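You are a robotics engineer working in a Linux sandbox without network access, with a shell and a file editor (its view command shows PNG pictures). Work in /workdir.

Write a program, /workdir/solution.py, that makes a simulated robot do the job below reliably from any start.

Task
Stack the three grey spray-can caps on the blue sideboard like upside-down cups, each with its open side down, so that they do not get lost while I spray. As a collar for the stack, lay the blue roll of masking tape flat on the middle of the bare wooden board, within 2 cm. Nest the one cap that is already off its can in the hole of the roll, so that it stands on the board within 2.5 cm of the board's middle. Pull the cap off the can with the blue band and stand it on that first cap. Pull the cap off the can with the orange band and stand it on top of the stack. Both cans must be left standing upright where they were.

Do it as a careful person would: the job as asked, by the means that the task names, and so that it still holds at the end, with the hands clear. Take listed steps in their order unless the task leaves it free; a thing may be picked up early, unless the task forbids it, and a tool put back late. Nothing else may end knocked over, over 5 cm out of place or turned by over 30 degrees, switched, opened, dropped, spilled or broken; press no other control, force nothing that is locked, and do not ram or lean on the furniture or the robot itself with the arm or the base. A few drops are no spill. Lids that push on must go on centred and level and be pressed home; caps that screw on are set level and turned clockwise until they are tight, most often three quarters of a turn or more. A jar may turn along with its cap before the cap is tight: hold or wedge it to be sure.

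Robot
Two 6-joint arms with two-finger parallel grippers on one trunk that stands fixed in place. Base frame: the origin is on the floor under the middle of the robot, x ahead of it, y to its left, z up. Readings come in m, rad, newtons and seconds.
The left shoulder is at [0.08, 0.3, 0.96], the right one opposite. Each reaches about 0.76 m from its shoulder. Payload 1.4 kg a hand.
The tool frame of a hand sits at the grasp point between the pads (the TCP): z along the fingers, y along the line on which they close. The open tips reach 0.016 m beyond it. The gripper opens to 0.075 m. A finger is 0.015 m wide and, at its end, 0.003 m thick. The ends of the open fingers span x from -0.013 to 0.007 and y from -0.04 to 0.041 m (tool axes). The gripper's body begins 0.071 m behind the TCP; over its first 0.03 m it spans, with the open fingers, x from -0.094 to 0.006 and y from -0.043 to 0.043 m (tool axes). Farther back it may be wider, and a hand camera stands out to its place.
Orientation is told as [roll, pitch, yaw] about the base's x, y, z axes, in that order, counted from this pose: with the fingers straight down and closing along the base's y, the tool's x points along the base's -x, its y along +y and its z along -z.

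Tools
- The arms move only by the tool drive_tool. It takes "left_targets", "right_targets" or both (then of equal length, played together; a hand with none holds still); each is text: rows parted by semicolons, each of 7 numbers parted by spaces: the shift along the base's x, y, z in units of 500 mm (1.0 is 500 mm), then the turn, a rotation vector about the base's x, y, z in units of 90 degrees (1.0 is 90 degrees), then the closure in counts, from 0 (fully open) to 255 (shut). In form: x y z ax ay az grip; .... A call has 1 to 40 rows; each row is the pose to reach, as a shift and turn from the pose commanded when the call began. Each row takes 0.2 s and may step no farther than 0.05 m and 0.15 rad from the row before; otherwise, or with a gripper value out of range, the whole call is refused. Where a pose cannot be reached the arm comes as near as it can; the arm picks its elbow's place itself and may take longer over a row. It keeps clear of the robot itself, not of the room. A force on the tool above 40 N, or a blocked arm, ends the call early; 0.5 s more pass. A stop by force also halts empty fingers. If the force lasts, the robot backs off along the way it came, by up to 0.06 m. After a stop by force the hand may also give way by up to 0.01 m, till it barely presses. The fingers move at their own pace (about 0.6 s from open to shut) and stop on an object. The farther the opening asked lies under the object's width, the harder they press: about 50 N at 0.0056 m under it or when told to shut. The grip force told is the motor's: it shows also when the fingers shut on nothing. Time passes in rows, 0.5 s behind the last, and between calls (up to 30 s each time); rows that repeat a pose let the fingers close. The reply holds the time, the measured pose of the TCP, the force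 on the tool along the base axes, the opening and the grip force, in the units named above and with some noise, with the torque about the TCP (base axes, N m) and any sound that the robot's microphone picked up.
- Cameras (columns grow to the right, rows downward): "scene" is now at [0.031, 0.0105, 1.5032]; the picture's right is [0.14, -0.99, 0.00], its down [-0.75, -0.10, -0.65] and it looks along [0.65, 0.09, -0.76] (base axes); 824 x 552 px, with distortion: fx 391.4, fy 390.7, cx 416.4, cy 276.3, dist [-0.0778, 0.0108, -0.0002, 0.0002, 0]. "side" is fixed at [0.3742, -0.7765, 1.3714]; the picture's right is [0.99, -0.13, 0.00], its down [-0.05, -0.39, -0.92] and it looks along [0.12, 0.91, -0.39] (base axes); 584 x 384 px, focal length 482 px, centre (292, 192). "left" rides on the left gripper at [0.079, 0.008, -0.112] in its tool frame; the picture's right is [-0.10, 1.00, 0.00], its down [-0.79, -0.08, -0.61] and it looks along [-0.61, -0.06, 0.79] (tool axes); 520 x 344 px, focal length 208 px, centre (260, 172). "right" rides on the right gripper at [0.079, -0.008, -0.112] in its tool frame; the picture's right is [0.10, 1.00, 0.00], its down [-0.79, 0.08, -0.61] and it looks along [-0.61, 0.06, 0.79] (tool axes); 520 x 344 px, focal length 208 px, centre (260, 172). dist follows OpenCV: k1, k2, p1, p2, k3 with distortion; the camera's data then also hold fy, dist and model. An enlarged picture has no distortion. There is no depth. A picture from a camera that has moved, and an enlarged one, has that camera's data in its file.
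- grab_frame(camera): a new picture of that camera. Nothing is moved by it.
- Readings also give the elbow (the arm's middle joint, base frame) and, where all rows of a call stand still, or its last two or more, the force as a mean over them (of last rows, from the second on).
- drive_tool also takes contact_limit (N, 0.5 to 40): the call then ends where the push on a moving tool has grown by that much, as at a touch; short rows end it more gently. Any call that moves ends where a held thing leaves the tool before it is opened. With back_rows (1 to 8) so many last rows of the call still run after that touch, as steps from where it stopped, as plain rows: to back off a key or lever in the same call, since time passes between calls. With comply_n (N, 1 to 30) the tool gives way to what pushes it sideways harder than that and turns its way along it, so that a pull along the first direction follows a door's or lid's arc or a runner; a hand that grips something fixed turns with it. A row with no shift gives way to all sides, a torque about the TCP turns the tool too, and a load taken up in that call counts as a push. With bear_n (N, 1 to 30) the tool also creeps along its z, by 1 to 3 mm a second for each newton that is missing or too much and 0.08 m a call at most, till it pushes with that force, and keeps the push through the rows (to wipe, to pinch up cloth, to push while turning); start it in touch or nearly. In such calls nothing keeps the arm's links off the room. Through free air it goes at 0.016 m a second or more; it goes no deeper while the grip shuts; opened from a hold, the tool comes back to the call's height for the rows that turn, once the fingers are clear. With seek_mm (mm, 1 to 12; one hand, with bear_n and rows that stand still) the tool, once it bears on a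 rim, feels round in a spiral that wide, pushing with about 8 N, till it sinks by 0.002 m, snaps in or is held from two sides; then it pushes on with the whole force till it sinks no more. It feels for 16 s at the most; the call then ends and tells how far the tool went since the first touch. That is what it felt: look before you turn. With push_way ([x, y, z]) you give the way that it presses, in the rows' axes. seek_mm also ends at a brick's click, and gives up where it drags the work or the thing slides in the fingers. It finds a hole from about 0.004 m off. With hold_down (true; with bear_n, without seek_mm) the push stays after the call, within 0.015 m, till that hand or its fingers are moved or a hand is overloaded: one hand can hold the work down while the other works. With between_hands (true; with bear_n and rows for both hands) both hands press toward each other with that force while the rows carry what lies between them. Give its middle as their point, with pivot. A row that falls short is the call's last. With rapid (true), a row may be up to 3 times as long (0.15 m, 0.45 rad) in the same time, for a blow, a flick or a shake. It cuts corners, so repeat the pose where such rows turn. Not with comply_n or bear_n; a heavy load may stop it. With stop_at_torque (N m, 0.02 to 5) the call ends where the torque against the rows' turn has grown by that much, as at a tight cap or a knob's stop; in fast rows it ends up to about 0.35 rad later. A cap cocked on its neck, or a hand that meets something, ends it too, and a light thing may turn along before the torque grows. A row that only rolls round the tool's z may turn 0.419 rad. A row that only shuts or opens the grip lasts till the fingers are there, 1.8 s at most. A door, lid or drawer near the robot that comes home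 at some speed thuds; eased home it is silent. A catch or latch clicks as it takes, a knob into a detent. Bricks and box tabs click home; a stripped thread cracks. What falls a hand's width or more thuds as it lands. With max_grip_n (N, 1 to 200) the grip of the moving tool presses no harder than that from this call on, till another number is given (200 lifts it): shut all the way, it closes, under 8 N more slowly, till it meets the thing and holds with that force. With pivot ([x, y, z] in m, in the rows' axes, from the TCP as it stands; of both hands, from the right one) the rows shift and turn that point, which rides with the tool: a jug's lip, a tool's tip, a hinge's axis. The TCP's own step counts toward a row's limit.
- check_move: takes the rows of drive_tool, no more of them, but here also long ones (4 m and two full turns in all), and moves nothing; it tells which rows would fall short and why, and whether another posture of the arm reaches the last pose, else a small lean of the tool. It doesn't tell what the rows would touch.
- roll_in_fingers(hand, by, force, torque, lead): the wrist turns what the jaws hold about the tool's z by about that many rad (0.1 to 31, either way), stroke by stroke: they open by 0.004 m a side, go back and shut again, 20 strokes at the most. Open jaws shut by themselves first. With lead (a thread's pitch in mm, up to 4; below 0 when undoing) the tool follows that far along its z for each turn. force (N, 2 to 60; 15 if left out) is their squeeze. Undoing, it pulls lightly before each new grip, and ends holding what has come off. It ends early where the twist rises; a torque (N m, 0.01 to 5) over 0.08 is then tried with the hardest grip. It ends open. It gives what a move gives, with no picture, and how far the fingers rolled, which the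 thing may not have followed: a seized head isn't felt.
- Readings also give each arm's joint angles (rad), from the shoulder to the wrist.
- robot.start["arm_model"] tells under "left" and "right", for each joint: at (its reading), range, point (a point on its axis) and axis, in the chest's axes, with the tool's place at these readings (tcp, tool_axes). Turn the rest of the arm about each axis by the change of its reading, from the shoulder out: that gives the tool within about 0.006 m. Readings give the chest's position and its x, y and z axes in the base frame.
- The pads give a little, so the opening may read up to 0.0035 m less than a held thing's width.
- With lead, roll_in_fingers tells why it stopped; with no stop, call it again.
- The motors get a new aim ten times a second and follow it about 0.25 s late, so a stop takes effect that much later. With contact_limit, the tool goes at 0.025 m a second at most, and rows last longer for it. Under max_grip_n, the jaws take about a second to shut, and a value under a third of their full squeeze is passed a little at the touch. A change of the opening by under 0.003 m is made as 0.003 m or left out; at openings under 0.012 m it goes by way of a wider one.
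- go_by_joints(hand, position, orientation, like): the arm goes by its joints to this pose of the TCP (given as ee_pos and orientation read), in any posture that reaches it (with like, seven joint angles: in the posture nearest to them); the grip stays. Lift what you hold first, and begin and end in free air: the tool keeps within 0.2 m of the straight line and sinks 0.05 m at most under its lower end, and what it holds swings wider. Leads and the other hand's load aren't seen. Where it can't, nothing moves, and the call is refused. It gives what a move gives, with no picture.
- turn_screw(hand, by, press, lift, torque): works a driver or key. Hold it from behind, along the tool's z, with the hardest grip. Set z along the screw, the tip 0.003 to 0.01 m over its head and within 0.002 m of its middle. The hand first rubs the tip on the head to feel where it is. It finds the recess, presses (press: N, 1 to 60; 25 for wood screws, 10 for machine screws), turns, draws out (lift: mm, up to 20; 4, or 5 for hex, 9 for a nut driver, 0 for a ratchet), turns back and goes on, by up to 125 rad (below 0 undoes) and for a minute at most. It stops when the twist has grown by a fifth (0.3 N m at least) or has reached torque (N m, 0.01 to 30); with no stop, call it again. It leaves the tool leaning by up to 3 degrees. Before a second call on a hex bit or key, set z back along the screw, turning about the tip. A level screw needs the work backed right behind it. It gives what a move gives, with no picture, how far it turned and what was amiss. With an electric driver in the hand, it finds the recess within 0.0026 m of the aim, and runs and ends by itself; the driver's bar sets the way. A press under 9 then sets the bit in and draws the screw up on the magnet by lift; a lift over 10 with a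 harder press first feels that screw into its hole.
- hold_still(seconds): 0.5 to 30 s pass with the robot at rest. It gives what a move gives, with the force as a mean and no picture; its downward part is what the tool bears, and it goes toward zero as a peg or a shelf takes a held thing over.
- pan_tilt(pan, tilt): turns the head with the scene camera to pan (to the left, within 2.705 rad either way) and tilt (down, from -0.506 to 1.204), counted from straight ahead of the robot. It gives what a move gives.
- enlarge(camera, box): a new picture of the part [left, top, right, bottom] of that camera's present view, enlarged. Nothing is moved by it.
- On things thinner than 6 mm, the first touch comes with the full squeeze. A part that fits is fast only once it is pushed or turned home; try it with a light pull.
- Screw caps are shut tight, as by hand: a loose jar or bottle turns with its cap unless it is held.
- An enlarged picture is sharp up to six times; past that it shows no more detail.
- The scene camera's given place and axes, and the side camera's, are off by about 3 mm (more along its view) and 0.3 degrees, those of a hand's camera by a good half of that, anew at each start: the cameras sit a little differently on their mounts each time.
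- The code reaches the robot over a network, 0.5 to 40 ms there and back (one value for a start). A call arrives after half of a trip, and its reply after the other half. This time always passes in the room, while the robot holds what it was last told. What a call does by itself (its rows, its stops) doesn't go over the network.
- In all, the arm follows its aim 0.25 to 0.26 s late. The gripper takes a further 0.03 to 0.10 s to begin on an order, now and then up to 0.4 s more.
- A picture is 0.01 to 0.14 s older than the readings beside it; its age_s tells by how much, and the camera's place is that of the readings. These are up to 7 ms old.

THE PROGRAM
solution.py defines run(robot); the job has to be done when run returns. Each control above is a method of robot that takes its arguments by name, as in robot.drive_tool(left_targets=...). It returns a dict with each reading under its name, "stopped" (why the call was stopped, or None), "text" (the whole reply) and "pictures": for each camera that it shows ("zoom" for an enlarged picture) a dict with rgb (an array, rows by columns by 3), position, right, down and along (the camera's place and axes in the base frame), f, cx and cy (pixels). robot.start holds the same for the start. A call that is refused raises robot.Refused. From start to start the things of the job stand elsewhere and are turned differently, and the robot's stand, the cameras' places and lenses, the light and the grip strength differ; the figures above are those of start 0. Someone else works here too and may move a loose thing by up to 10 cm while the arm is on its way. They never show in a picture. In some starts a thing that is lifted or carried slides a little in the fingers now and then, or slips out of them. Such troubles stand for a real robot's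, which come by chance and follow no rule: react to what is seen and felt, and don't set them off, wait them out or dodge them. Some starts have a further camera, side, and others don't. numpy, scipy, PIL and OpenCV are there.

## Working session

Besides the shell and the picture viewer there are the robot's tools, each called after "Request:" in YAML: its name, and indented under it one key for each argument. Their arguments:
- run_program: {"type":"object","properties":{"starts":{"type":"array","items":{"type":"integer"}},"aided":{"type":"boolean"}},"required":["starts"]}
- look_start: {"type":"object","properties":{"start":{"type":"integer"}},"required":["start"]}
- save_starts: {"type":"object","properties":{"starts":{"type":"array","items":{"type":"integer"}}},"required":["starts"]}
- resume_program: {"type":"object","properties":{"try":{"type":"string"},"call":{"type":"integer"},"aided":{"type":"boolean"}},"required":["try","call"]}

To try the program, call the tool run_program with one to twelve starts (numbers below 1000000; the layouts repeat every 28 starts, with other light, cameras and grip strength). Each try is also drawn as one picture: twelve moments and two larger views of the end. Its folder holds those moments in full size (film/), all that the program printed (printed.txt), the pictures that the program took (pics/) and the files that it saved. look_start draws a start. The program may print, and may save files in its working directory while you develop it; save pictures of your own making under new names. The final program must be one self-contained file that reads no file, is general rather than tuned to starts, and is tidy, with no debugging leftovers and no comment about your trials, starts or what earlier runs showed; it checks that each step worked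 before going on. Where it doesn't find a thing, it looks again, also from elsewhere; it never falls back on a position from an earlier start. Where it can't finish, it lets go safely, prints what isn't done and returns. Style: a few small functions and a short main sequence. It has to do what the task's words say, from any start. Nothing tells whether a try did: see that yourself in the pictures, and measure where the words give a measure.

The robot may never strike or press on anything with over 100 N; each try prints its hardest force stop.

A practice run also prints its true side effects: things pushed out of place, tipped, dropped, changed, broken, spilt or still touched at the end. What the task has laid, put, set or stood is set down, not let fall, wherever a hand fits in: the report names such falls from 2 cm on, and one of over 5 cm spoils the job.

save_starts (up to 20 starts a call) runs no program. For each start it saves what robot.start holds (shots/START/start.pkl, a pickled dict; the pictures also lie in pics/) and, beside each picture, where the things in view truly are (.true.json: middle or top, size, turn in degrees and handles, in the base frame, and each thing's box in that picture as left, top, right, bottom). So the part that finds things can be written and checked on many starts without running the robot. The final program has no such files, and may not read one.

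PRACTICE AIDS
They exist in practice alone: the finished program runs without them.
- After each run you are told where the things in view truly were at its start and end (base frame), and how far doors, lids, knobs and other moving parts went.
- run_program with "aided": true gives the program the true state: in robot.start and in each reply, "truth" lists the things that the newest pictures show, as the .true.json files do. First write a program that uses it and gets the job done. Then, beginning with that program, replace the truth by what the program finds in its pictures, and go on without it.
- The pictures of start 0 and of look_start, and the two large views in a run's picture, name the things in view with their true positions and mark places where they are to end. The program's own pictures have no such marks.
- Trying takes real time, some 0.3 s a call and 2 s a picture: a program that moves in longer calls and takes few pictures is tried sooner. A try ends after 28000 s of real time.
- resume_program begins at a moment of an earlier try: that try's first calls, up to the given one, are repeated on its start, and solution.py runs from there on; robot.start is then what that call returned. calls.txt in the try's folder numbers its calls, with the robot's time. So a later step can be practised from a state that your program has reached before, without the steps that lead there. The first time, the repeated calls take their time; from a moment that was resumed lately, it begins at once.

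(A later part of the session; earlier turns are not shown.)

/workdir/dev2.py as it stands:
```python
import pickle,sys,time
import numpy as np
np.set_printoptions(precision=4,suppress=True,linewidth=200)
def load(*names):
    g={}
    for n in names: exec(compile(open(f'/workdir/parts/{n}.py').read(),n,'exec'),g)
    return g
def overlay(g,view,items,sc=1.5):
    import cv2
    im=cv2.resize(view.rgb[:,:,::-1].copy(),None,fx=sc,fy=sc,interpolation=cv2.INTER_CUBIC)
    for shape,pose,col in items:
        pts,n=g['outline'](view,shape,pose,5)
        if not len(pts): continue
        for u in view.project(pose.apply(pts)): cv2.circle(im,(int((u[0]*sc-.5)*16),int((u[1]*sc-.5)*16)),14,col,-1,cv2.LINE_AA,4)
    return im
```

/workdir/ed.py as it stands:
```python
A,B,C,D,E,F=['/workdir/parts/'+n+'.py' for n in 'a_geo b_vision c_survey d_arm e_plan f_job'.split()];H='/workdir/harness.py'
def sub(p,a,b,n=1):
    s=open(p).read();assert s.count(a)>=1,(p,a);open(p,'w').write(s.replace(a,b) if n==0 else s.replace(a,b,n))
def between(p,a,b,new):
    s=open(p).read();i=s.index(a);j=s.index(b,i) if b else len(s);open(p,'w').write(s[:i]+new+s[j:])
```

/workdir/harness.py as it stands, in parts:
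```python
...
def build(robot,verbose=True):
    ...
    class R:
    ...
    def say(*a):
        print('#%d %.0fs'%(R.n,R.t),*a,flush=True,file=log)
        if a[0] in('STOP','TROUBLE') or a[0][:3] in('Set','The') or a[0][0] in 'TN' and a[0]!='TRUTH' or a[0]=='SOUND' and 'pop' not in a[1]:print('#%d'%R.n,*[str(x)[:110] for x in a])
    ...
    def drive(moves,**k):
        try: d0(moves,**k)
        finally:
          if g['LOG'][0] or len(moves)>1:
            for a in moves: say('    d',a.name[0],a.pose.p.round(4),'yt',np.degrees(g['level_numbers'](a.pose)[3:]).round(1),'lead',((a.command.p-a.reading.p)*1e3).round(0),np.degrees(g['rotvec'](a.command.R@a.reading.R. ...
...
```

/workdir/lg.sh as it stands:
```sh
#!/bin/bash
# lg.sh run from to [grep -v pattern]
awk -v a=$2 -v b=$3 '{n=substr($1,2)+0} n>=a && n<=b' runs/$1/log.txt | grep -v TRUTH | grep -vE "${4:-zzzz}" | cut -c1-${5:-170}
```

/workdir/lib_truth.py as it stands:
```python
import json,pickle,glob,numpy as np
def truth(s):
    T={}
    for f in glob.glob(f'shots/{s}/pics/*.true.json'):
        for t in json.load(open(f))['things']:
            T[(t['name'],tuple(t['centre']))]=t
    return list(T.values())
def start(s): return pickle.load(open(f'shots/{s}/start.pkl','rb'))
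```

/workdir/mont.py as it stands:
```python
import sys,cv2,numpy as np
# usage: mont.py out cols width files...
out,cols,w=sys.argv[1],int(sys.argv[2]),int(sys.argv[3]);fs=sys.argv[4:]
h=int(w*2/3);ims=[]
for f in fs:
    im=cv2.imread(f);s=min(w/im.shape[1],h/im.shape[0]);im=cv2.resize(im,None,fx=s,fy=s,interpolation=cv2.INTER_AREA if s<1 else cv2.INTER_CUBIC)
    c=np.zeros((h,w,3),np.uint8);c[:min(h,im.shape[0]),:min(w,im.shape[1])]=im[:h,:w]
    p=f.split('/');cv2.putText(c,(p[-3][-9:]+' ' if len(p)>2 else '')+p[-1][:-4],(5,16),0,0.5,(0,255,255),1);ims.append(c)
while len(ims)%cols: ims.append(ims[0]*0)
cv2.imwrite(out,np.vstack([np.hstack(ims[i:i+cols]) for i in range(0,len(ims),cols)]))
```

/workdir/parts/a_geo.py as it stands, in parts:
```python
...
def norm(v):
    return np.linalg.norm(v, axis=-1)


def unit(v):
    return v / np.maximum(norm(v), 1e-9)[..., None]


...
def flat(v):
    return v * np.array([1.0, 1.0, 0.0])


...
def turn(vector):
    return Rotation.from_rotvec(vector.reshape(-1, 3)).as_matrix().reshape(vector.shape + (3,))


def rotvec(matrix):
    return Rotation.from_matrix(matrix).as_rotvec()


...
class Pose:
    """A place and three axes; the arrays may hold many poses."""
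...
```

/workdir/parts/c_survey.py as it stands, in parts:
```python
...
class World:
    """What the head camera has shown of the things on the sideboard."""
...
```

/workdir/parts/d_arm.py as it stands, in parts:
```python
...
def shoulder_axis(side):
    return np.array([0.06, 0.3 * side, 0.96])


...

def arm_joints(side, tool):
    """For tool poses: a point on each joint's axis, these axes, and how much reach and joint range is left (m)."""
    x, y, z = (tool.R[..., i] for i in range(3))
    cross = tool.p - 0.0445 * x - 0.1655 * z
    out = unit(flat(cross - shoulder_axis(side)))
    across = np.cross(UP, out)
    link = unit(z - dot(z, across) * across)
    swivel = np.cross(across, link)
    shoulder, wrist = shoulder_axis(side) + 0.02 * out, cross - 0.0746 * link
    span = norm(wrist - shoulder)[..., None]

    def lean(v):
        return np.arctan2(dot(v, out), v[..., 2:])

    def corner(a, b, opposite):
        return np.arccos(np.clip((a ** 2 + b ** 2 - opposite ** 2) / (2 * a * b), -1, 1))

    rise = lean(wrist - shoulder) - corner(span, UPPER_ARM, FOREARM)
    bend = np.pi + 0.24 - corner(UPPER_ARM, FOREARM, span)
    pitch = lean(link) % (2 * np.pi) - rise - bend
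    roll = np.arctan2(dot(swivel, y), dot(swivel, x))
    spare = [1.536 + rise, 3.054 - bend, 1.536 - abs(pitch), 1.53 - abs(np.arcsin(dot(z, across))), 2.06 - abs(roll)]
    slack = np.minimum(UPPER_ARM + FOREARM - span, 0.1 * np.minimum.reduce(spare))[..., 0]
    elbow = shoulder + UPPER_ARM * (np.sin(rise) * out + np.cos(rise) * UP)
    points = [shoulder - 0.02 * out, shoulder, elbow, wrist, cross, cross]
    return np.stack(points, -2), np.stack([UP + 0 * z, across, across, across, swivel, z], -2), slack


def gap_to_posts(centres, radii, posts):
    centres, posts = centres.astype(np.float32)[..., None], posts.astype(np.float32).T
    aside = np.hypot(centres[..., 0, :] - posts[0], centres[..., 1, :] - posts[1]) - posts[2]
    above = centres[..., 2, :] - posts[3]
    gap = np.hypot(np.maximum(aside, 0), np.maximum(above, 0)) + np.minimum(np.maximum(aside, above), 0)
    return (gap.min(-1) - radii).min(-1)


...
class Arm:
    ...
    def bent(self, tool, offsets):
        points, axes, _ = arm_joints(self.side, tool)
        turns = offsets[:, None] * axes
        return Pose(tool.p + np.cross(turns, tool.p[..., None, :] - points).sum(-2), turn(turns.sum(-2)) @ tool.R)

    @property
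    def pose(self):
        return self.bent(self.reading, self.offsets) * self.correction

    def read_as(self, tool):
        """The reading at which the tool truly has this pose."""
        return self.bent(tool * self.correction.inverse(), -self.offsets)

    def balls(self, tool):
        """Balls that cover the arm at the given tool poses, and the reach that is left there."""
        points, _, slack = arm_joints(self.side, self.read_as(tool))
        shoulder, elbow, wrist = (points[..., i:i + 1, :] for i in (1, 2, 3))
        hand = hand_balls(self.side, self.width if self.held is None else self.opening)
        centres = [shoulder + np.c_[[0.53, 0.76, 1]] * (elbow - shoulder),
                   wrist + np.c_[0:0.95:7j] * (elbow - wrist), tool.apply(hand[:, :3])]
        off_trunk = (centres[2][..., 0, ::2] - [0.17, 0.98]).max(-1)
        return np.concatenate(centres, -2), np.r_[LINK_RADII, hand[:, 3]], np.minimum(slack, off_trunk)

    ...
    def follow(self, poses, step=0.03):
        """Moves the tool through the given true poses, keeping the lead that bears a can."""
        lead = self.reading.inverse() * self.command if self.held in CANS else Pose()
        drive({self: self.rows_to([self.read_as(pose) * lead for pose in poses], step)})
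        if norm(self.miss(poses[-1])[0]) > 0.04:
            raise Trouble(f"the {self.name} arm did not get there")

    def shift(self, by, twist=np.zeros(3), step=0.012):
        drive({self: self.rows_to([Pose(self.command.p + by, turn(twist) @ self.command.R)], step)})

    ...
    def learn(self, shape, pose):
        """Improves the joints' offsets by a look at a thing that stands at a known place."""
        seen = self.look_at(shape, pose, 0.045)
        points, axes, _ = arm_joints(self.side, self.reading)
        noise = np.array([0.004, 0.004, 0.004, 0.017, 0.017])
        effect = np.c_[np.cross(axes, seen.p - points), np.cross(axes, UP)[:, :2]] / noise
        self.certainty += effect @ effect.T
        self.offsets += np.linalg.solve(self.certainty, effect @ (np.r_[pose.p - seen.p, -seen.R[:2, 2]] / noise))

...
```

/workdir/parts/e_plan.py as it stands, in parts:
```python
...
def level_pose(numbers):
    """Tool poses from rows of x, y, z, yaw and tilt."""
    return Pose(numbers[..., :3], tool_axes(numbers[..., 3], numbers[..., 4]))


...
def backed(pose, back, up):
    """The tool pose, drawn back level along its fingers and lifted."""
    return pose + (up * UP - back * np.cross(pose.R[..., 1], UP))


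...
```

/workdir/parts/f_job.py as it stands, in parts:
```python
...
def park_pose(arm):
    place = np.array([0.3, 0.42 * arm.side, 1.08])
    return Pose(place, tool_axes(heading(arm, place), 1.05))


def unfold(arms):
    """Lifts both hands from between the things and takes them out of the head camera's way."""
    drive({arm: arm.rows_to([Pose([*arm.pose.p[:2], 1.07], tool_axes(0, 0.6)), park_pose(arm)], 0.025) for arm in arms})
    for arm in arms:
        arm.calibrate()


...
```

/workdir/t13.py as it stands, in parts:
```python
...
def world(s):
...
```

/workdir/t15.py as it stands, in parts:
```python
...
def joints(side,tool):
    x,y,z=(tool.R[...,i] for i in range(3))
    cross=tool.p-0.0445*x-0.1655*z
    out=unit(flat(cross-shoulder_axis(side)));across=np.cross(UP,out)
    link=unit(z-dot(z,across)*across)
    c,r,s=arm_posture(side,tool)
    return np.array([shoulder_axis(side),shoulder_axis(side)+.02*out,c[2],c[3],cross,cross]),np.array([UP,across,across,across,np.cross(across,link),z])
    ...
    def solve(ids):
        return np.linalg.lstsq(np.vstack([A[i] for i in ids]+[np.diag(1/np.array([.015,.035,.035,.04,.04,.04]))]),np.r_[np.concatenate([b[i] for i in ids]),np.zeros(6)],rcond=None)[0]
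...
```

```bash
cd /workdir && cat > e4.py <<'EOF'
from ed import *
between(D,"def arm_joints(side, tool):","def gap_to_posts(",'''class Posture:
    """An arm at tool poses: its joints' angles, a point on each axis, these axes, and the reach that is left (m)."""

    def __init__(self, side, tool):
        x, y, z = (tool.R[..., i] for i in range(3))
        cross = tool.p - 0.0445 * x - 0.1655 * z
        out = unit(flat(cross - shoulder_axis(side)))
        across = np.cross(UP, out)
        link = unit(z - dot(z, across) * across)
        swivel = np.cross(across, link)
        shoulder, wrist = shoulder_axis(side) + 0.02 * out, cross - 0.0746 * link
        span = norm(wrist - shoulder)[..., None]

        def lean(v):
            return np.arctan2(dot(v, out), v[..., 2:])

        def corner(a, b, opposite):
            return np.arccos(np.clip((a ** 2 + b ** 2 - opposite ** 2) / (2 * a * b), -1, 1))

        rise = lean(wrist - shoulder) - corner(span, UPPER_ARM, FOREARM)
        bend = np.pi + 0.24 - corner(UPPER_ARM, FOREARM, span)
        pitch = lean(link) % (2 * np.pi) - rise - bend
        aside, roll = -np.arcsin(dot(z, across)), -np.arctan2(dot(swivel, y), dot(swivel, x))
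        elbow = shoulder + UPPER_ARM * (np.sin(rise) * out + np.cos(rise) * UP)
        spare = [1.536 + rise, 3.054 - bend, 1.536 - abs(pitch), 1.53 - abs(aside), 2.06 - abs(roll)]
        self.angles = np.concatenate([np.arctan2(out[..., 1:2], out[..., :1]), rise, bend, pitch, aside, roll], -1)
        self.points = np.stack([shoulder - 0.02 * out, shoulder, elbow, wrist, cross, cross], -2)
        self.axes = np.stack([UP + 0 * z, across, across, across, swivel, z], -2)
        self.slack = np.minimum(UPPER_ARM + FOREARM - span, 0.1 * np.minimum.reduce(spare))[..., 0]


''')
sub(D,'''        points, axes, _ = arm_joints(self.side, tool)
        turns = offsets[:, None] * axes
        return Pose(tool.p + np.cross(turns, tool.p[..., None, :] - points).sum(-2), turn(turns.sum(-2)) @ tool.R)
''','''        """The tool pose after small turns of the joints."""
        arm = Posture(self.side, tool)
        turns = offsets[:, None] * arm.axes
        return Pose(tool.p + np.cross(turns, tool.p[..., None, :] - arm.points).sum(-2), turn(turns.sum(-2)) @ tool.R)
''')
sub(D,'''        points, _, slack = arm_joints(self.side, self.read_as(tool))
        shoulder, elbow, wrist = (points[..., i:i + 1, :] for i in (1, 2, 3))
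''','''        arm = Posture(self.side, self.read_as(tool))
        shoulder, elbow, wrist = (arm.points[..., i:i + 1, :] for i in (1, 2, 3))
''')
sub(D,"np.minimum(slack, off_trunk)","np.minimum(arm.slack, off_trunk)")
sub(D,'''        points, axes, _ = arm_joints(self.side, self.reading)
''','''        arm = Posture(self.side, self.reading)
''')
sub(D,"np.c_[np.cross(axes, seen.p - points), np.cross(axes, UP)[:, :2]]","np.c_[np.cross(arm.axes, seen.p - arm.points), np.cross(arm.axes, UP)[:, :2]]")
EOF
python e4.py && cat > t22.py <<'EOF'
from t13 import *
w,arms=world(0)
for a in arms:
  T=level_pose(np.array([.6,.05*a.side,.95,-.6*a.side,1.0]));T=Pose(T.p,turn(np.array([.05,.02,.1]))@T.R)
  q=Posture(a.side,T).angles
  print(q);print(np.array([(Posture(a.side,a.bent(T,1e-4*e)).angles-q)/1e-4 for e in np.eye(6)]).round(2))
EOF
python t22.py
cat > solution.py <<'EOF'
import sys; sys.path.insert(0,'/workdir')
import harness, numpy as np, pickle
def run(robot):
    g,robot=harness.build(robot)
    globals().update({k:v for k,v in g.items() if k not in('run','__builtins__')})
    w=World(robot);arms=L,R=Arm(robot,w,'left'),Arm(robot,w,'right');L.other,R.other=R,L
    unfold(arms);rnd=np.random.default_rng(1);D=[]
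    for a in arms:
      for P in ([.62,.12*a.side,1.08,-.3*a.side,1.1],[.45,.15*a.side,1.08,-.3*a.side,1.0]):
        a.follow([level_pose(np.array(P))])
        v=np.zeros(6)
        for i in range(48):
            if i%8==0: v=(rnd.choice([-1,1],6) if i%16==0 else -np.sign(v))*rnd.uniform(.004,.007,6)
            c=a.bent(a.command,v);drive({a:[c]})
            D.append((a.side,P[0],Posture(a.side,a.command).angles,Posture(a.side,a.reading).angles,RR.last[a.name+'_joint angles'] if a.name+'_joint angles' in RR.last else None,Posture(a.side,a.reading).slack))
      a.follow([park_pose(a)])
    pickle.dump(D,open('fr.pkl','wb'))
EOF
```

```text
[-0.4271  0.6359  1.3653  0.1838  0.0416  0.0686]
[[ 1.  0. -0.  0. -0. -0.]
 [ 0.  1. -0.  0.  0. -0.]
 [-0.  0.  1.  0.  0. -0.]
 [-0.  0. -0.  1. -0. -0.]
 [-0.  0. -0.  0.  1. -0.]
 [ 0. -0.  0. -0.  0.  1.]]
[ 0.357   0.6381  1.395   0.1262 -0.3169 -0.144 ]
[[ 1.  0. -0.  0.  0.  0.]
 [ 0.  1. -0.  0.  0.  0.]
 [ 0.  0.  1.  0.  0.  0.]
 [ 0.  0. -0.  1.  0.  0.]
 [ 0.  0. -0.  0.  1.  0.]
 [-0. -0.  0. -0. -0.  1.]]
```

Request:
run_program:
  starts: [9,15]
  aided: true

```text
start 9: the program ran to its end; ended at 162 s after 201 calls; force stops 0; side effects: none; picture: runs/031_start9/film.png
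truly, at the start (base frame, m): masking tape middle [0.445, 0.066, 0.812], turned 94.0 degrees; bare sample board middle [0.628, -0.057, 0.809], turned -16.0 degrees; lid middle [0.46, -0.085, 0.826], turned 90.0 degrees; spray can middle [0.533, 0.206, 0.889], turned -160.0 degrees; lid middle [0.533, 0.206, 0.973], turned -160.0 degrees; spray can middle [0.449, -0.229, 0.889], turned 121.0 degrees; lid middle [0.449, -0.229, 0.973], turned 121.0 degrees; dial middle [0.47, 0.395, 0.848], turned to 0.0 degrees (shut 0.0, open 355.0); kitchen timer middle [0.47, 0.395, 0.817], turned 90.0 degrees; kitchen scale middle [0.66, 0.345, 0.809], turned 90.0 degrees; hand vacuum power button middle [0.556, -0.442, 0.952], slid to -0.0 (shut 0.0, open 0.002); hand vacuum middle [0.57, -0.521, 0.876], turned 100.0 degrees; top sideboard drawer middle [0.524, -0.15, 0.63], slid to 0.0 (shut 0.0, open 0.308)
truly, at the end (base frame, m): masking tape middle [0.445, 0.066, 0.812], turned 94.0 degrees; bare sample board middle [0.628, -0.057, 0.809], turned -16.0 degrees; lid middle [0.46, -0.085, 0.826], turned 90.0 degrees; spray can middle [0.533, 0.206, 0.889], turned -160.0 degrees; lid middle [0.533, 0.206, 0.973], turned -160.0 degrees; spray can middle [0.449, -0.229, 0.889], turned 121.0 degrees; lid middle [0.449, -0.229, 0.973], turned 121.0 degrees; dial middle [0.47, 0.395, 0.848], turned to 0.0 degrees (shut 0.0, open 355.0); hand vacuum power button middle [0.556, -0.442, 0.952], slid to -0.0 (shut 0.0, open 0.002); kitchen timer middle [0.47, 0.395, 0.817], turned 90.0 degrees; hand vacuum middle [0.57, -0.521, 0.876], turned 100.0 degrees
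truly, parts that move: dial turns from 0 (shut) to 355 (open) degrees: 0 at the start, 0 to 0 on the way, 0 at the end; hand vacuum power button slides from 0 (shut) to 2 (open) mm: -0 at the start, -0 to -0 on the way, -0 at the end; top sideboard drawer slides from 0 (shut) to 308 (open) mm: 0 at the start, 0 to 0 on the way, 0 at the end

start 15: the program ran to its end; ended at 164 s after 201 calls; force stops 0; side effects: none; picture: runs/031_start15/film.png
truly, at the start (base frame, m): masking tape middle [0.48, 0.057, 0.812], turned 62.0 degrees; bare sample board middle [0.687, 0.102, 0.809], turned -92.0 degrees; lid middle [0.46, -0.065, 0.826], turned 90.0 degrees; spray can middle [0.481, 0.187, 0.889], turned 16.0 degrees; lid middle [0.481, 0.187, 0.973], turned 16.0 degrees; spray can middle [0.607, -0.122, 0.889], turned 89.0 degrees; lid middle [0.607, -0.122, 0.973], turned 89.0 degrees; dial middle [0.47, 0.415, 0.848], turned to 0.0 degrees (shut 0.0, open 355.0); kitchen timer middle [0.47, 0.415, 0.817], turned 90.0 degrees; hand vacuum power button middle [0.556, -0.442, 0.952], slid to -0.0 (shut 0.0, open 0.002); hand vacuum middle [0.57, -0.521, 0.876], turned 100.0 degrees; kitchen scale middle [0.66, 0.365, 0.809], turned 90.0 degrees; top sideboard drawer middle [0.524, -0.15, 0.63], slid to 0.0 (shut 0.0, open 0.308)
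truly, at the end (base frame, m): masking tape middle [0.48, 0.057, 0.812], turned 62.0 degrees; bare sample board middle [0.687, 0.102, 0.809], turned -92.0 degrees; lid middle [0.46, -0.065, 0.826], turned 90.0 degrees; spray can middle [0.481, 0.187, 0.889], turned 16.0 degrees; lid middle [0.481, 0.187, 0.973], turned 16.0 degrees; spray can middle [0.607, -0.122, 0.889], turned 89.0 degrees; lid middle [0.607, -0.122, 0.973], turned 89.0 degrees; dial middle [0.47, 0.415, 0.848], turned to 0.0 degrees (shut 0.0, open 355.0); hand vacuum power button middle [0.556, -0.442, 0.952], slid to -0.0 (shut 0.0, open 0.002); kitchen timer middle [0.47, 0.415, 0.817], turned 90.0 degrees; hand vacuum middle [0.57, -0.521, 0.876], turned 100.0 degrees; kitchen scale middle [0.66, 0.365, 0.809], turned 90.0 degrees
truly, parts that move: dial turns from 0 (shut) to 355 (open) degrees: 0 at the start, 0 to 0 on the way, 0 at the end; hand vacuum power button slides from 0 (shut) to 2 (open) mm: -0 at the start, -0 to -0 on the way, -0 at the end; top sideboard drawer slides from 0 (shut) to 308 (open) mm: 0 at the start, 0 to 0 on the way, 0 at the end
```

```bash
cd /workdir && cat > t23.py <<'EOF'
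import pickle,numpy as np,cv2
im=np.full((1000,1500,3),255,np.uint8)
for k,s in enumerate((9,15)):
    D=pickle.load(open(f'runs/031_start{s}/fr.pkl','rb'))
    for m in range(4):
        d=D[48*m:48*m+48];c=np.array([x[2] for x in d]);q=np.array([x[3] for x in d]);l=(c-q)*1e3
        print(s,d[0][0],d[0][1],'slack %d'%(d[0][5]*1e3),'lo',np.percentile(l,5,0).round(),'hi',np.percentile(l,95,0).round())
        for j in range(6):
            o=np.array([125+250*j,62+125*(4*k+m)])
            for v,col in ((c[:,j]-c[:,j].mean(),(200,0,0)),(q[:,j]-c[:,j].mean(),(0,0,220))):
                cv2.polylines(im,[np.c_[o[0]-115+np.arange(48)*4.8,o[1]-v*1400].astype(np.int32)],False,col,1,cv2.LINE_AA)
cv2.imwrite('/tmp/m.png',im)
print(D[0][3],D[0][4])
EOF
python t23.py
```

```text
9 1 0.62 slack 56 lo [ -7. -23.  -9. -14.  -8.  -9.] hi [ 4. 13. 18.  6.  5.  8.]
9 1 0.45 slack 109 lo [ -8. -12.  -8. -16. -10.  -6.] hi [ 6.  9. 16.  6.  7.  8.]
9 -1 0.62 slack 58 lo [ -5. -18. -13. -12.  -9.  -7.] hi [ 6. 16. 12. 11.  9.  7.]
9 -1 0.45 slack 110 lo [ -9. -10. -14. -12. -13.  -8.] hi [ 3. 10.  7.  9.  7.  5.]
15 1 0.62 slack 56 lo [ -6. -18. -13. -12.  -8.  -9.] hi [ 5. 15. 13.  9.  6.  8.]
15 1 0.45 slack 110 lo [ -4. -11. -11. -14.  -9.  -6.] hi [ 6. 10. 11.  7. 10.  7.]
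15 -1 0.62 slack 57 lo [ -4. -15. -12.  -8.  -8.  -6.] hi [ 4. 16.  7. 10.  9.  7.]
15 -1 0.45 slack 111 lo [ -7. -13. -11. -11. -10.  -6.] hi [ 9. 11.  9. 11. 10.  7.]
[-0.31875414  0.48322008  1.18878656  0.37172049 -0.02292834 -0.01172991] [0.318, 0.482, 0.0, 1.192, 0.37, 1.592, 0.012]
```

View /tmp/m.png

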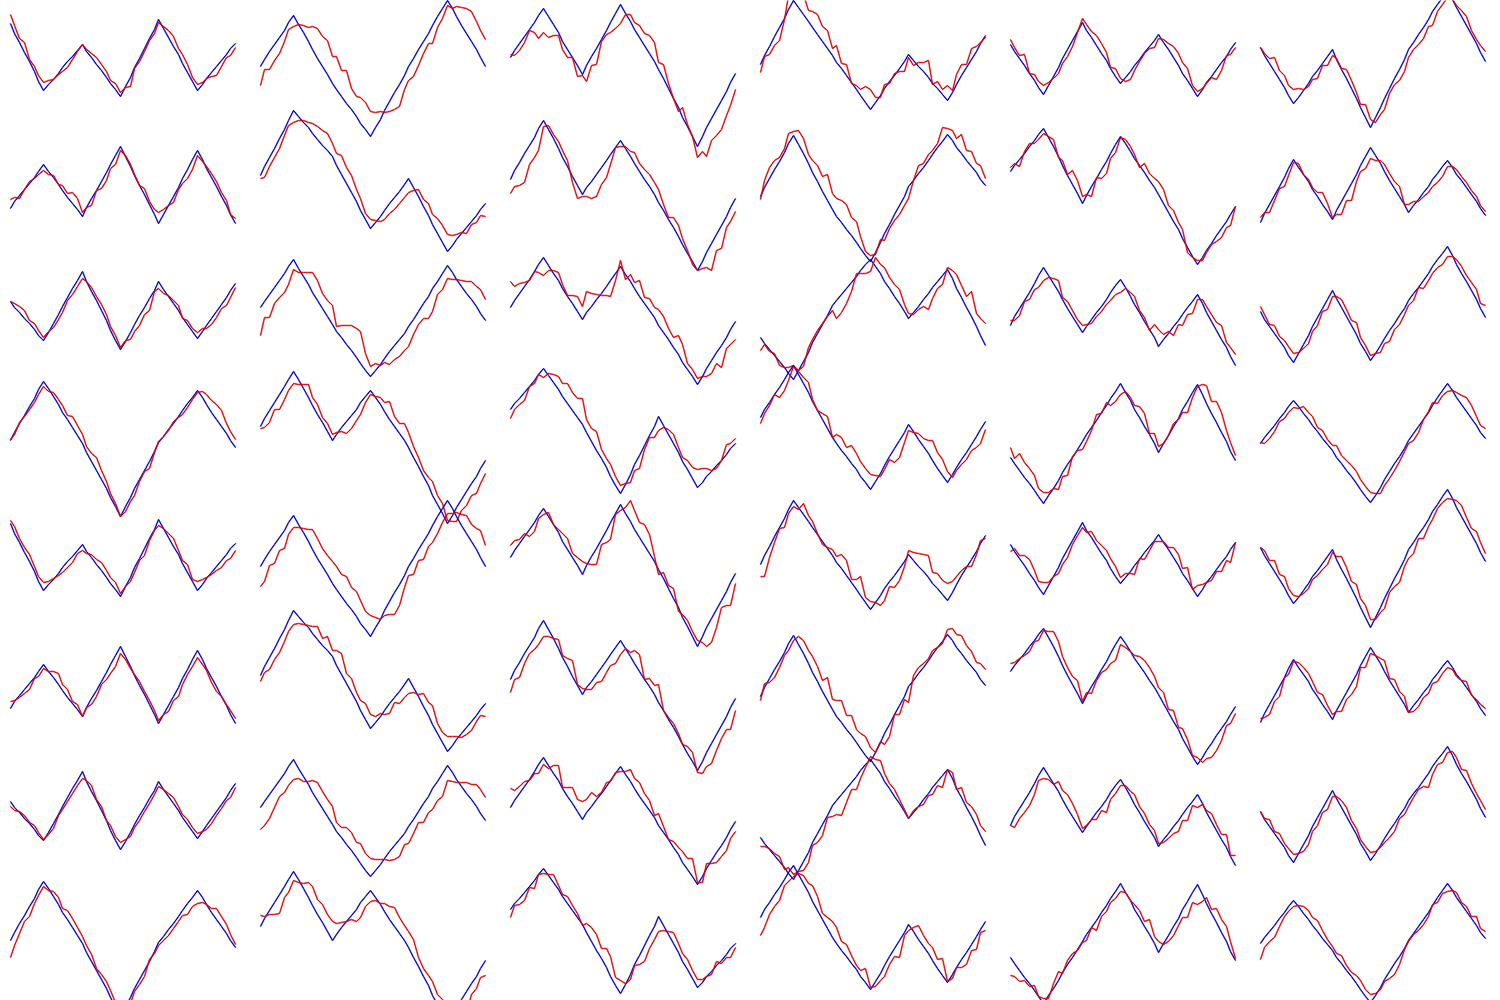

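```bash
cd /workdir && cat > ctl.py <<'EOF'
import numpy as np
def install(g):
    globals().update({k:v for k,v in g.items() if k not in('run','__builtins__')})
def raw(a,pose): return pose.p-a.pose.p, rotvec(pose.R@a.pose.R.T)
def ease(a,miss,twist,wt,lam):
    P=Posture(a.side,a.reading)
    E=np.c_[np.cross(P.axes,a.reading.p-P.points)/0.001,P.axes/wt]
    return np.linalg.solve(E@E.T+np.eye(6)/lam**2,E@np.r_[miss/0.001,twist/wt])
def old_settle(a,pose,tol,mon):
    gain=1
    for _ in range(12):
        before,(miss,twist)=a.pose,raw(a,pose)
        if norm(miss)<tol and norm(twist)<8*tol: return
        a.shift(miss+(gain-1)*np.clip(miss,-.003,.003),twist);mon()
        gain=2 if norm(a.pose.p-before.p)<.3*norm(miss) else 1
def old_down(a,pose,mon):
    for _ in range(30):
        miss,twist=raw(a,pose)
        if -miss[2]<.002: return
        a.shift(.5*flat(miss)-(.002 if -miss[2]<.007 else .003)*UP,.5*twist)
def make(wt,lam,boost,ff=True,gain=1):
    def step(a,miss,twist,st,extra=np.zeros(3)):
        d=gain*ease(a,miss,twist,wt,lam);q=Posture(a.side,a.reading).angles
        if st: 
            stuck=((q-st[0])*np.sign(st[1])<.3*abs(st[1]))&(st[1]*d>0)
        else: stuck=np.zeros(6,bool)
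        st[:]=[q,d]
        drive({a:[a.bent(a.command,d+stuck*np.clip(2*d,-boost,boost))+extra]})
    def settle(a,pose,tol,mon):
        st=[]
        for i in range(12):
            miss,twist=raw(a,pose)
            if norm(miss)<tol and norm(twist)<0.025: return
            if i==0 and norm(miss)>.014: a.shift(miss,twist)
            else: step(a,miss,twist,st)
            mon()
    def down(a,pose,mon):
        st=[]
        for _ in range(30):
            miss,twist=raw(a,pose)
            if -miss[2]<.002: return
            dz=-(.002 if -miss[2]<.007 else .003)*UP
            if ff: step(a,.7*flat(miss),.7*twist,st,dz)
            else: step(a,flat(miss)+dz,twist,st)
    return settle,down
def trial(a,goal,ctl,rnd):
    settle,down=ctl;n0=RR.n;low=[1]
    def mon(): low[0]=min(low[0],a.pose.p[2]-goal.p[2])
    a.follow([backed(goal,.06,.035)])
    for gap,tol,sp,sr in((.022,.0036,0,0),(.012,.0012,.002,.012),(.012,.0012,.0007,.009)):
        goal=Pose(goal.p+rnd.normal(size=3)*sp,turn(rnd.normal(size=3)*sr*[1,1,0])@goal.R)
        settle(a,goal+gap*UP,tol,mon)
    n1=RR.n;down(a,goal,mon);miss,twist=raw(a,goal)
    return n1-n0,RR.n-n1,low[0]*1e3,norm(flat(miss))*1e3,-miss[2]*1e3,np.degrees(norm(flat(twist)))
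def bench(robot,ctls,reps,slacks=(.018,.03,.07)):
    w=World(robot);arms=L,R=Arm(robot,w,'left'),Arm(robot,w,'right');L.other,R.other=R,L
    unfold(arms);out={}
    for a in arms:
        for sl in slacks:
            goal=min((level_pose(np.array([x,.12*a.side,1.03,-.3*a.side,1.1])) for x in np.arange(.5,.75,.002)),key=lambda T:abs(Posture(a.side,T+.022*UP).slack-sl)+(Posture(a.side,T).slack>.2))
            for r in range(reps):
                for name,c in ctls.items():
                    try: out.setdefault((sl,name),[]).append(trial(a,goal,c,np.random.default_rng(r+10*(a.side+1))))
                    except Trouble as t: say('fail',name,t)
                    if norm(a.command.p-a.reading.p)>.02: say('lost',name);a.command=a.reading
        a.follow([park_pose(a)])
    for k,v in out.items():
        v=np.array(v);say('res',k,'calls %.0f+%.0f'%tuple(v[:,:2].mean(0)),'low',np.sort(v[:,2]).round(),'lat',np.sort(v[:,3]).round(1),'z',v[:,4].min().round(),'tilt %.1f %.1f'%(v[:,5].mean(),v[:,5].max()))
EOF
cat > solution.py <<'EOF'
import sys; sys.path.insert(0,'/workdir')
import harness, ctl
def run(robot):
    g,robot=harness.build(robot);ctl.install(g)
    ctl.bench(robot,{'old':(ctl.old_settle,ctl.old_down),'dls':ctl.make(.015,.02,0),'dlsb':ctl.make(.015,.02,.004),'dlsbn':ctl.make(.015,.02,.004,False),'soft':ctl.make(.015,.01,.004,False)},3)
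EOF
```

```text
(no output)
```

Request:
run_program:
  starts: [9]
  aided: true

```text
start 9: the program ran to its end; ended at 1595 s after 1997 calls; force stops 0; side effects: none; picture: runs/032_start9/film.png
truly, at the start (base frame, m): masking tape middle [0.445, 0.066, 0.812], turned 94.0 degrees; bare sample board middle [0.628, -0.057, 0.809], turned -16.0 degrees; lid middle [0.46, -0.085, 0.826], turned 90.0 degrees; spray can middle [0.533, 0.206, 0.889], turned -160.0 degrees; lid middle [0.533, 0.206, 0.973], turned -160.0 degrees; spray can middle [0.449, -0.229, 0.889], turned 121.0 degrees; lid middle [0.449, -0.229, 0.973], turned 121.0 degrees; dial middle [0.47, 0.395, 0.848], turned to 0.0 degrees (shut 0.0, open 355.0); kitchen timer middle [0.47, 0.395, 0.817], turned 90.0 degrees; kitchen scale middle [0.66, 0.345, 0.809], turned 90.0 degrees; hand vacuum power button middle [0.556, -0.442, 0.952], slid to -0.0 (shut 0.0, open 0.002); hand vacuum middle [0.57, -0.521, 0.876], turned 100.0 degrees; top sideboard drawer middle [0.524, -0.15, 0.63], slid to 0.0 (shut 0.0, open 0.308)
truly, at the end (base frame, m): masking tape middle [0.445, 0.066, 0.812], turned 94.0 degrees; bare sample board middle [0.628, -0.057, 0.809], turned -16.0 degrees; lid middle [0.46, -0.085, 0.826], turned 90.0 degrees; spray can middle [0.527, 0.193, 0.889], turned 165.0 degrees; lid middle [0.527, 0.193, 0.973], turned 165.0 degrees; spray can middle [0.449, -0.229, 0.889], turned 121.0 degrees; lid middle [0.449, -0.229, 0.973], turned 121.0 degrees; dial middle [0.47, 0.395, 0.848], turned to 0.0 degrees (shut 0.0, open 355.0); hand vacuum power button middle [0.556, -0.442, 0.952], slid to -0.0 (shut 0.0, open 0.002); kitchen timer middle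 [0.47, 0.395, 0.817], turned 90.0 degrees; hand vacuum middle [0.57, -0.521, 0.876], turned 100.0 degrees; kitchen scale middle [0.66, 0.345, 0.809], turned 90.0 degrees
truly, parts that move: dial turns from 0 (shut) to 355 (open) degrees: 0 at the start, 0 to 0 on the way, 0 at the end; hand vacuum power button slides from 0 (shut) to 2 (open) mm: -0 at the start, -0 to -0 on the way, -0 at the end; top sideboard drawer slides from 0 (shut) to 308 (open) mm: 0 at the start, 0 to 0 on the way, 0 at the end
```

```bash
cd /workdir; grep -E "res|fail|lost" runs/032_start9/log.txt | cut -d' ' -f3-; grep -c SHORT runs/032_start9/log.txt
```

```text
lost old
lost dls
lost dlsb
lost dlsbn
lost old
lost dls
lost dlsb
lost old
fail dlsb the left arm did not get there
lost dlsb
lost dlsbn
fail soft the left arm did not get there
lost soft
lost dls
lost old
lost dls
lost dlsbn
res (0.018, 'old') calls 15+10 low [-1. -1.  1.  4.  4.  8.] lat [0.2 0.3 0.7 1.1 1.2 1.4] z -4.0 tilt 0.4 0.9
res (0.018, 'dls') calls 16+10 low [4. 6. 6. 8. 8. 9.] lat [0.  0.2 0.4 0.5 1.  1.3] z -2.0 tilt 1.0 3.6
res (0.018, 'dlsb') calls 17+8 low [-4.  4.  6.  7.  7.  8.] lat [0.5 0.9 1.  1.  1.1 1.7] z -3.0 tilt 0.8 1.4
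res (0.018, 'dlsbn') calls 15+6 low [4. 8. 8. 8. 9. 9.] lat [0.2 0.3 0.4 0.5 0.6 1.5] z -2.0 tilt 1.1 1.3
res (0.018, 'soft') calls 18+6 low [ 4.  4.  5.  7.  7. 10.] lat [0.4 0.7 0.9 1.4 1.6 1.7] z -5.0 tilt 1.5 2.3
res (0.03, 'old') calls 18+9 low [3. 3. 3. 5. 6. 8.] lat [0.2 0.2 0.4 0.5 0.6 0.7] z -2.0 tilt 0.3 0.6
res (0.03, 'dls') calls 15+13 low [6. 6. 6. 7. 9. 9.] lat [0.  0.3 0.5 0.5 0.6 0.8] z -2.0 tilt 0.8 1.9
res (0.03, 'dlsb') calls 13+10 low [ 5.  7.  8.  9. 10.] lat [0.3 0.4 0.6 1.1 1.4] z -3.0 tilt 0.7 1.2
res (0.03, 'dlsbn') calls 15+7 low [ 4.  7.  7.  8.  8. 13.] lat [0.1 0.7 0.7 1.1 1.2 1.6] z -3.0 tilt 0.7 1.0
res (0.03, 'soft') calls 16+4 low [ 6.  6.  9.  9. 10.] lat [0.4 0.8 1.1 1.3 1.6] z -0.0 tilt 1.1 1.6
res (0.07, 'old') calls 13+7 low [ 6.  6.  7.  8.  9. 13.] lat [0.1 0.2 0.4 0.4 0.5 1.3] z -0.0 tilt 0.2 0.5
res (0.07, 'dls') calls 12+4 low [ 1.  7.  7.  9. 11. 12.] lat [0.2 0.5 0.7 1.1 1.2 1.7] z -0.0 tilt 0.2 0.3
res (0.07, 'dlsb') calls 13+7 low [7. 8. 8. 8. 8. 9.] lat [0.3 0.4 0.5 0.7 0.9 1.7] z -3.0 tilt 0.2 0.4
res (0.07, 'dlsbn') calls 16+6 low [ 5.  7.  9.  9.  9. 10.] lat [0.3 0.3 0.7 0.8 1.1 1.8] z -0.0 tilt 0.6 1.0
res (0.07, 'soft') calls 13+7 low [ 7.  8.  9.  9. 10. 10.] lat [0.2 0.6 0.7 0.8 0.9 1.1] z -5.0 tilt 1.3 1.7
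0
```

```bash
cd /workdir && grep -E "fail|lost|res" runs/032_start9/log.txt | cut -d' ' -f1-4 | head -17 | tr '\n' ';'; grep "  T " runs/032_start9/log.txt | cut -c1-100 | head; ls runs/032_start9 | head; grep -m3 -n "" runs/032_start9/calls.txt
```

```text
#30 28s lost old;#49 44s lost dls;#92 77s lost dlsb;#124 102s lost dlsbn;#288 233s lost old;#330 265s lost dls;#359 288s lost dlsb;#429 343s lost old;#476 379s fail dlsb;#476 379s lost dlsb;#510 405s lost dlsbn;#511 406s fail soft;#511 406s lost soft;#546 435s lost dls;#658 523s lost old;#705 559s lost dls;#772 610s lost dlsbn;#1 4s     T ('maskin', [0.445, 0.066, 0.812], 0) ('bare s', [0.628, -0.057, 0.809], 0) ('lid', [0.46
#31 30s     T ('spray ', [0.534, 0.205, 0.889], 0) ('lid', [0.534, 0.205, 0.973], 0)
#78 67s     T ('spray ', [0.534, 0.204, 0.89], 1) ('lid', [0.535, 0.204, 0.973], 1)
#81 69s     T ('spray ', [0.535, 0.204, 0.89], 1) ('lid', [0.537, 0.204, 0.973], 1)
#82 70s     T ('lid', [0.537, 0.203, 0.973], 1)
#83 70s     T ('lid', [0.536, 0.204, 0.973], 1)
#86 72s     T ('lid', [0.534, 0.204, 0.973], 0)
#88 74s     T ('spray ', [0.534, 0.204, 0.889], 0)
#89 75s     T ('spray ', [0.533, 0.205, 0.889], 0)
#92 77s     T ('lid', [0.536, 0.203, 0.973], 1)
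calls.txt
film
film.png
fits
log.txt
pics
printed.txt
solution.py
1:1 4.1 s drive_tool
2:2 4.1 s grab_frame
3:3 4.5 s grab_frame
```

```bash
cd /workdir && python mont.py /tmp/m.png 2 700 runs/029_start5/fits/045_* runs/029_start5/fits/577_* runs/029_start5/fits/499_* ; ./lg.sh 029_start5 0 44 "fit.*scene|    d |route|  T " 150 | head -30
```

```text
#2 4s   fit FINGERS hand [-0.0021 -0.0018 -0.0014] d [-2.1 -1.8 -1.4] tilt 0.0 q 1.00
#3 4s   fit FINGERS hand [ 0.0001 -0.0003 -0.0003] d [ 0.1 -0.3 -0.3] tilt 0.0 q 1.00
#11 6s SURVEY board [ 0.73   -0.0733] tape [0.4434 0.1483 0.8   ] stack [] loose [array([ 0.5015, -0.03  ,  0.8   ])] {'orange': (array([ 0.5253, -0.1
#11 6s > take_bearings
#13 16s   fit TAPE hand [0.4477 0.1453 0.7968] d [ 4.2 -3.1 -3.2] tilt 0.6 q 1.00
#13 16s   offsets l [-0.1 -1.1  0.2  0.9 -0.2  0.5]
#15 21s   fit TAPE hand [0.4441 0.1491 0.7988] d [ 0.6  0.7 -1.2] tilt 0.4 q 1.00
#15 21s   offsets l [-0.1 -1.3  0.3  0.9 -0.   0.8]
#17 26s   fit TAPE hand [0.4445 0.1499 0.8024] d [1.1 1.6 2.4] tilt 0.3 q 1.00
#17 26s   offsets l [ 0.  -1.1  0.3  0.8  0.3  1. ]
#17 26s > park left
#20 40s   fit TAPE hand [0.4491 0.1609 0.81  ] d [ 5.6 12.5 10. ] tilt 2.7 q 1.00
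#20 40s   offsets r [-0.4 -0.1  0.7  1.6  0.1  1. ]
#22 44s   fit TAPE hand [0.4428 0.1465 0.7982] d [-0.7 -1.8 -1.8] tilt 0.2 q 0.99
#22 44s   offsets r [-0.4 -0.1  0.5  1.7 -0.1  1. ]
#24 50s   fit TAPE hand [0.4434 0.1472 0.8025] d [-0.  -1.1  2.5] tilt 0.6 q 1.00
#24 50s   offsets r [-0.5  0.   0.5  1.6 -0.4  1. ]
#26 55s   fit BOARD hand [ 0.7274 -0.0794  0.7977] d [-2.6 -6.2 -2.3] tilt 0.9 q 1.00
#26 55s   offsets r [-0.4 -0.   0.6  1.3 -0.2  1.4]
#26 55s > park right
#35 65s SURVEY board [ 0.73   -0.0733] tape [0.4434 0.1483 0.8   ] stack [] loose [array([ 0.5015, -0.03  ,  0.8   ])] {'orange': (array([ 0.5253, -0.
#35 65s > park left
#35 65s > park right
#43 71s SURVEY board [ 0.73   -0.0733] tape [0.4435 0.1484 0.8   ] stack [] loose [array([ 0.5015, -0.03  ,  0.8   ])] {'orange': (array([ 0.5253, -0.
#43 71s > lay_tape
#43 71s > move_can orange
#43 71s > shut_on left
```

View /tmp/m.png

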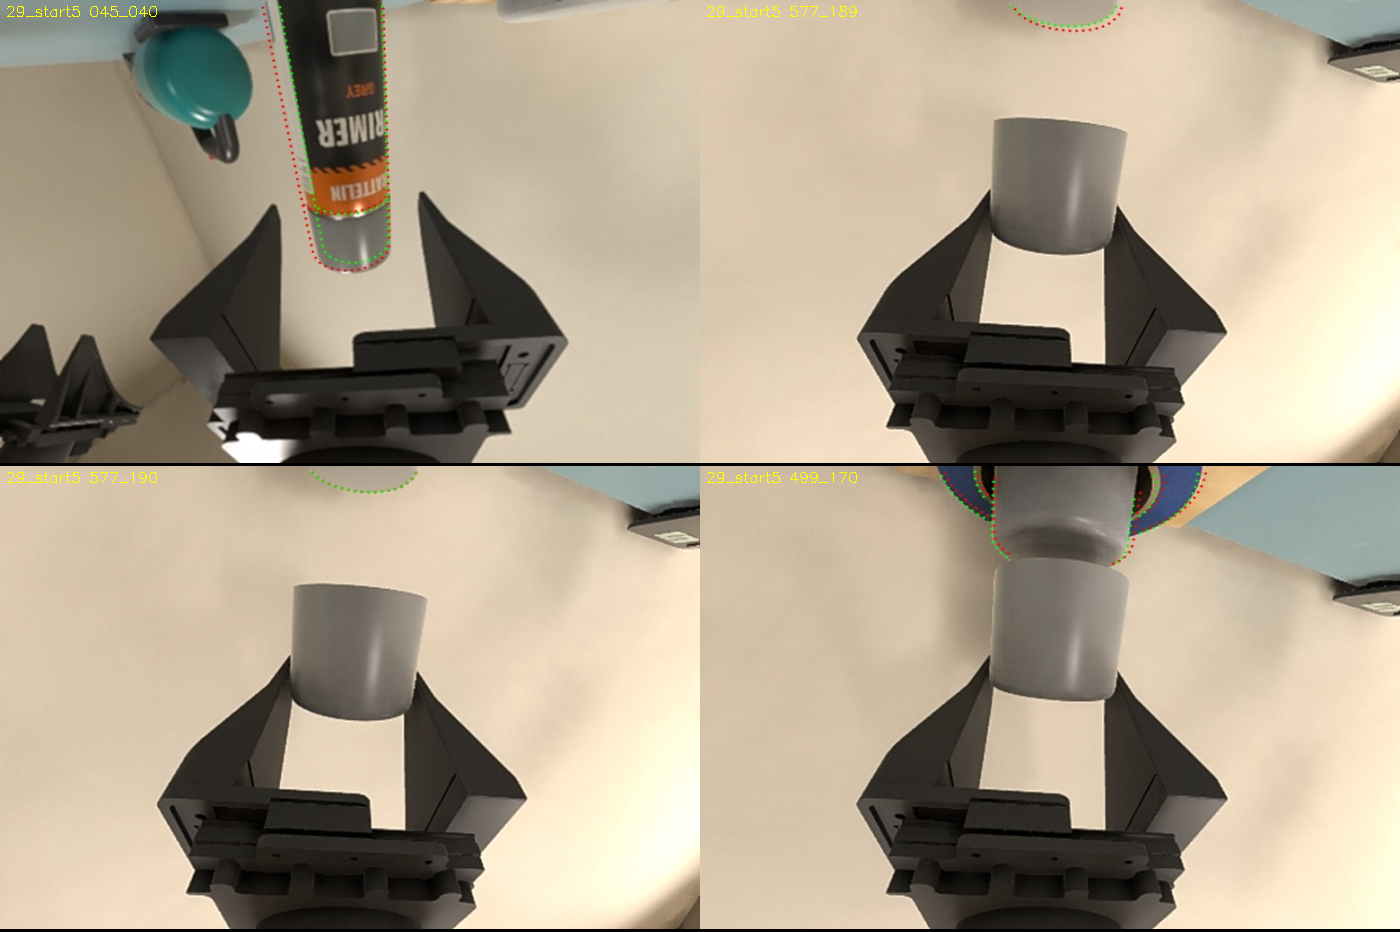

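```bash
cd /workdir && ls runs/029_start15/pics | sed -n 9,16p; ls runs/029_start15/pics | grep -E "^(284|288)"; cat runs/029_start15/pics/$(ls runs/029_start15/pics | grep -E "right.json" | sed -n 5p); ls runs/029_start15/pics | wc -l; grep -c grab_frame runs/029_start15/calls.txt; ls runs/029_start15/pics | tail -4; du -sh runs; df -h . | tail -1
```

```text
002_left.json
002_left.png
003_right.json
003_right.png
006_scene.json
006_scene.png
007_zoom.json
007_zoom.png
{"position": [0.2851, 0.0324, 0.9411], "right": [-0.1472, 0.9883, -0.0393], "down": [0.0138, 0.0418, 0.999], "along": [0.9891, 0.1466, -0.0197], "f": 207.5, "cx": 260.0, "cy": 172.0, "age_s": 0.035}480
161
890_left.json
890_left.png
891_left.json
891_left.png
3.2G	runs
/dev/vda        252G  4.8G   77G   6% /
```

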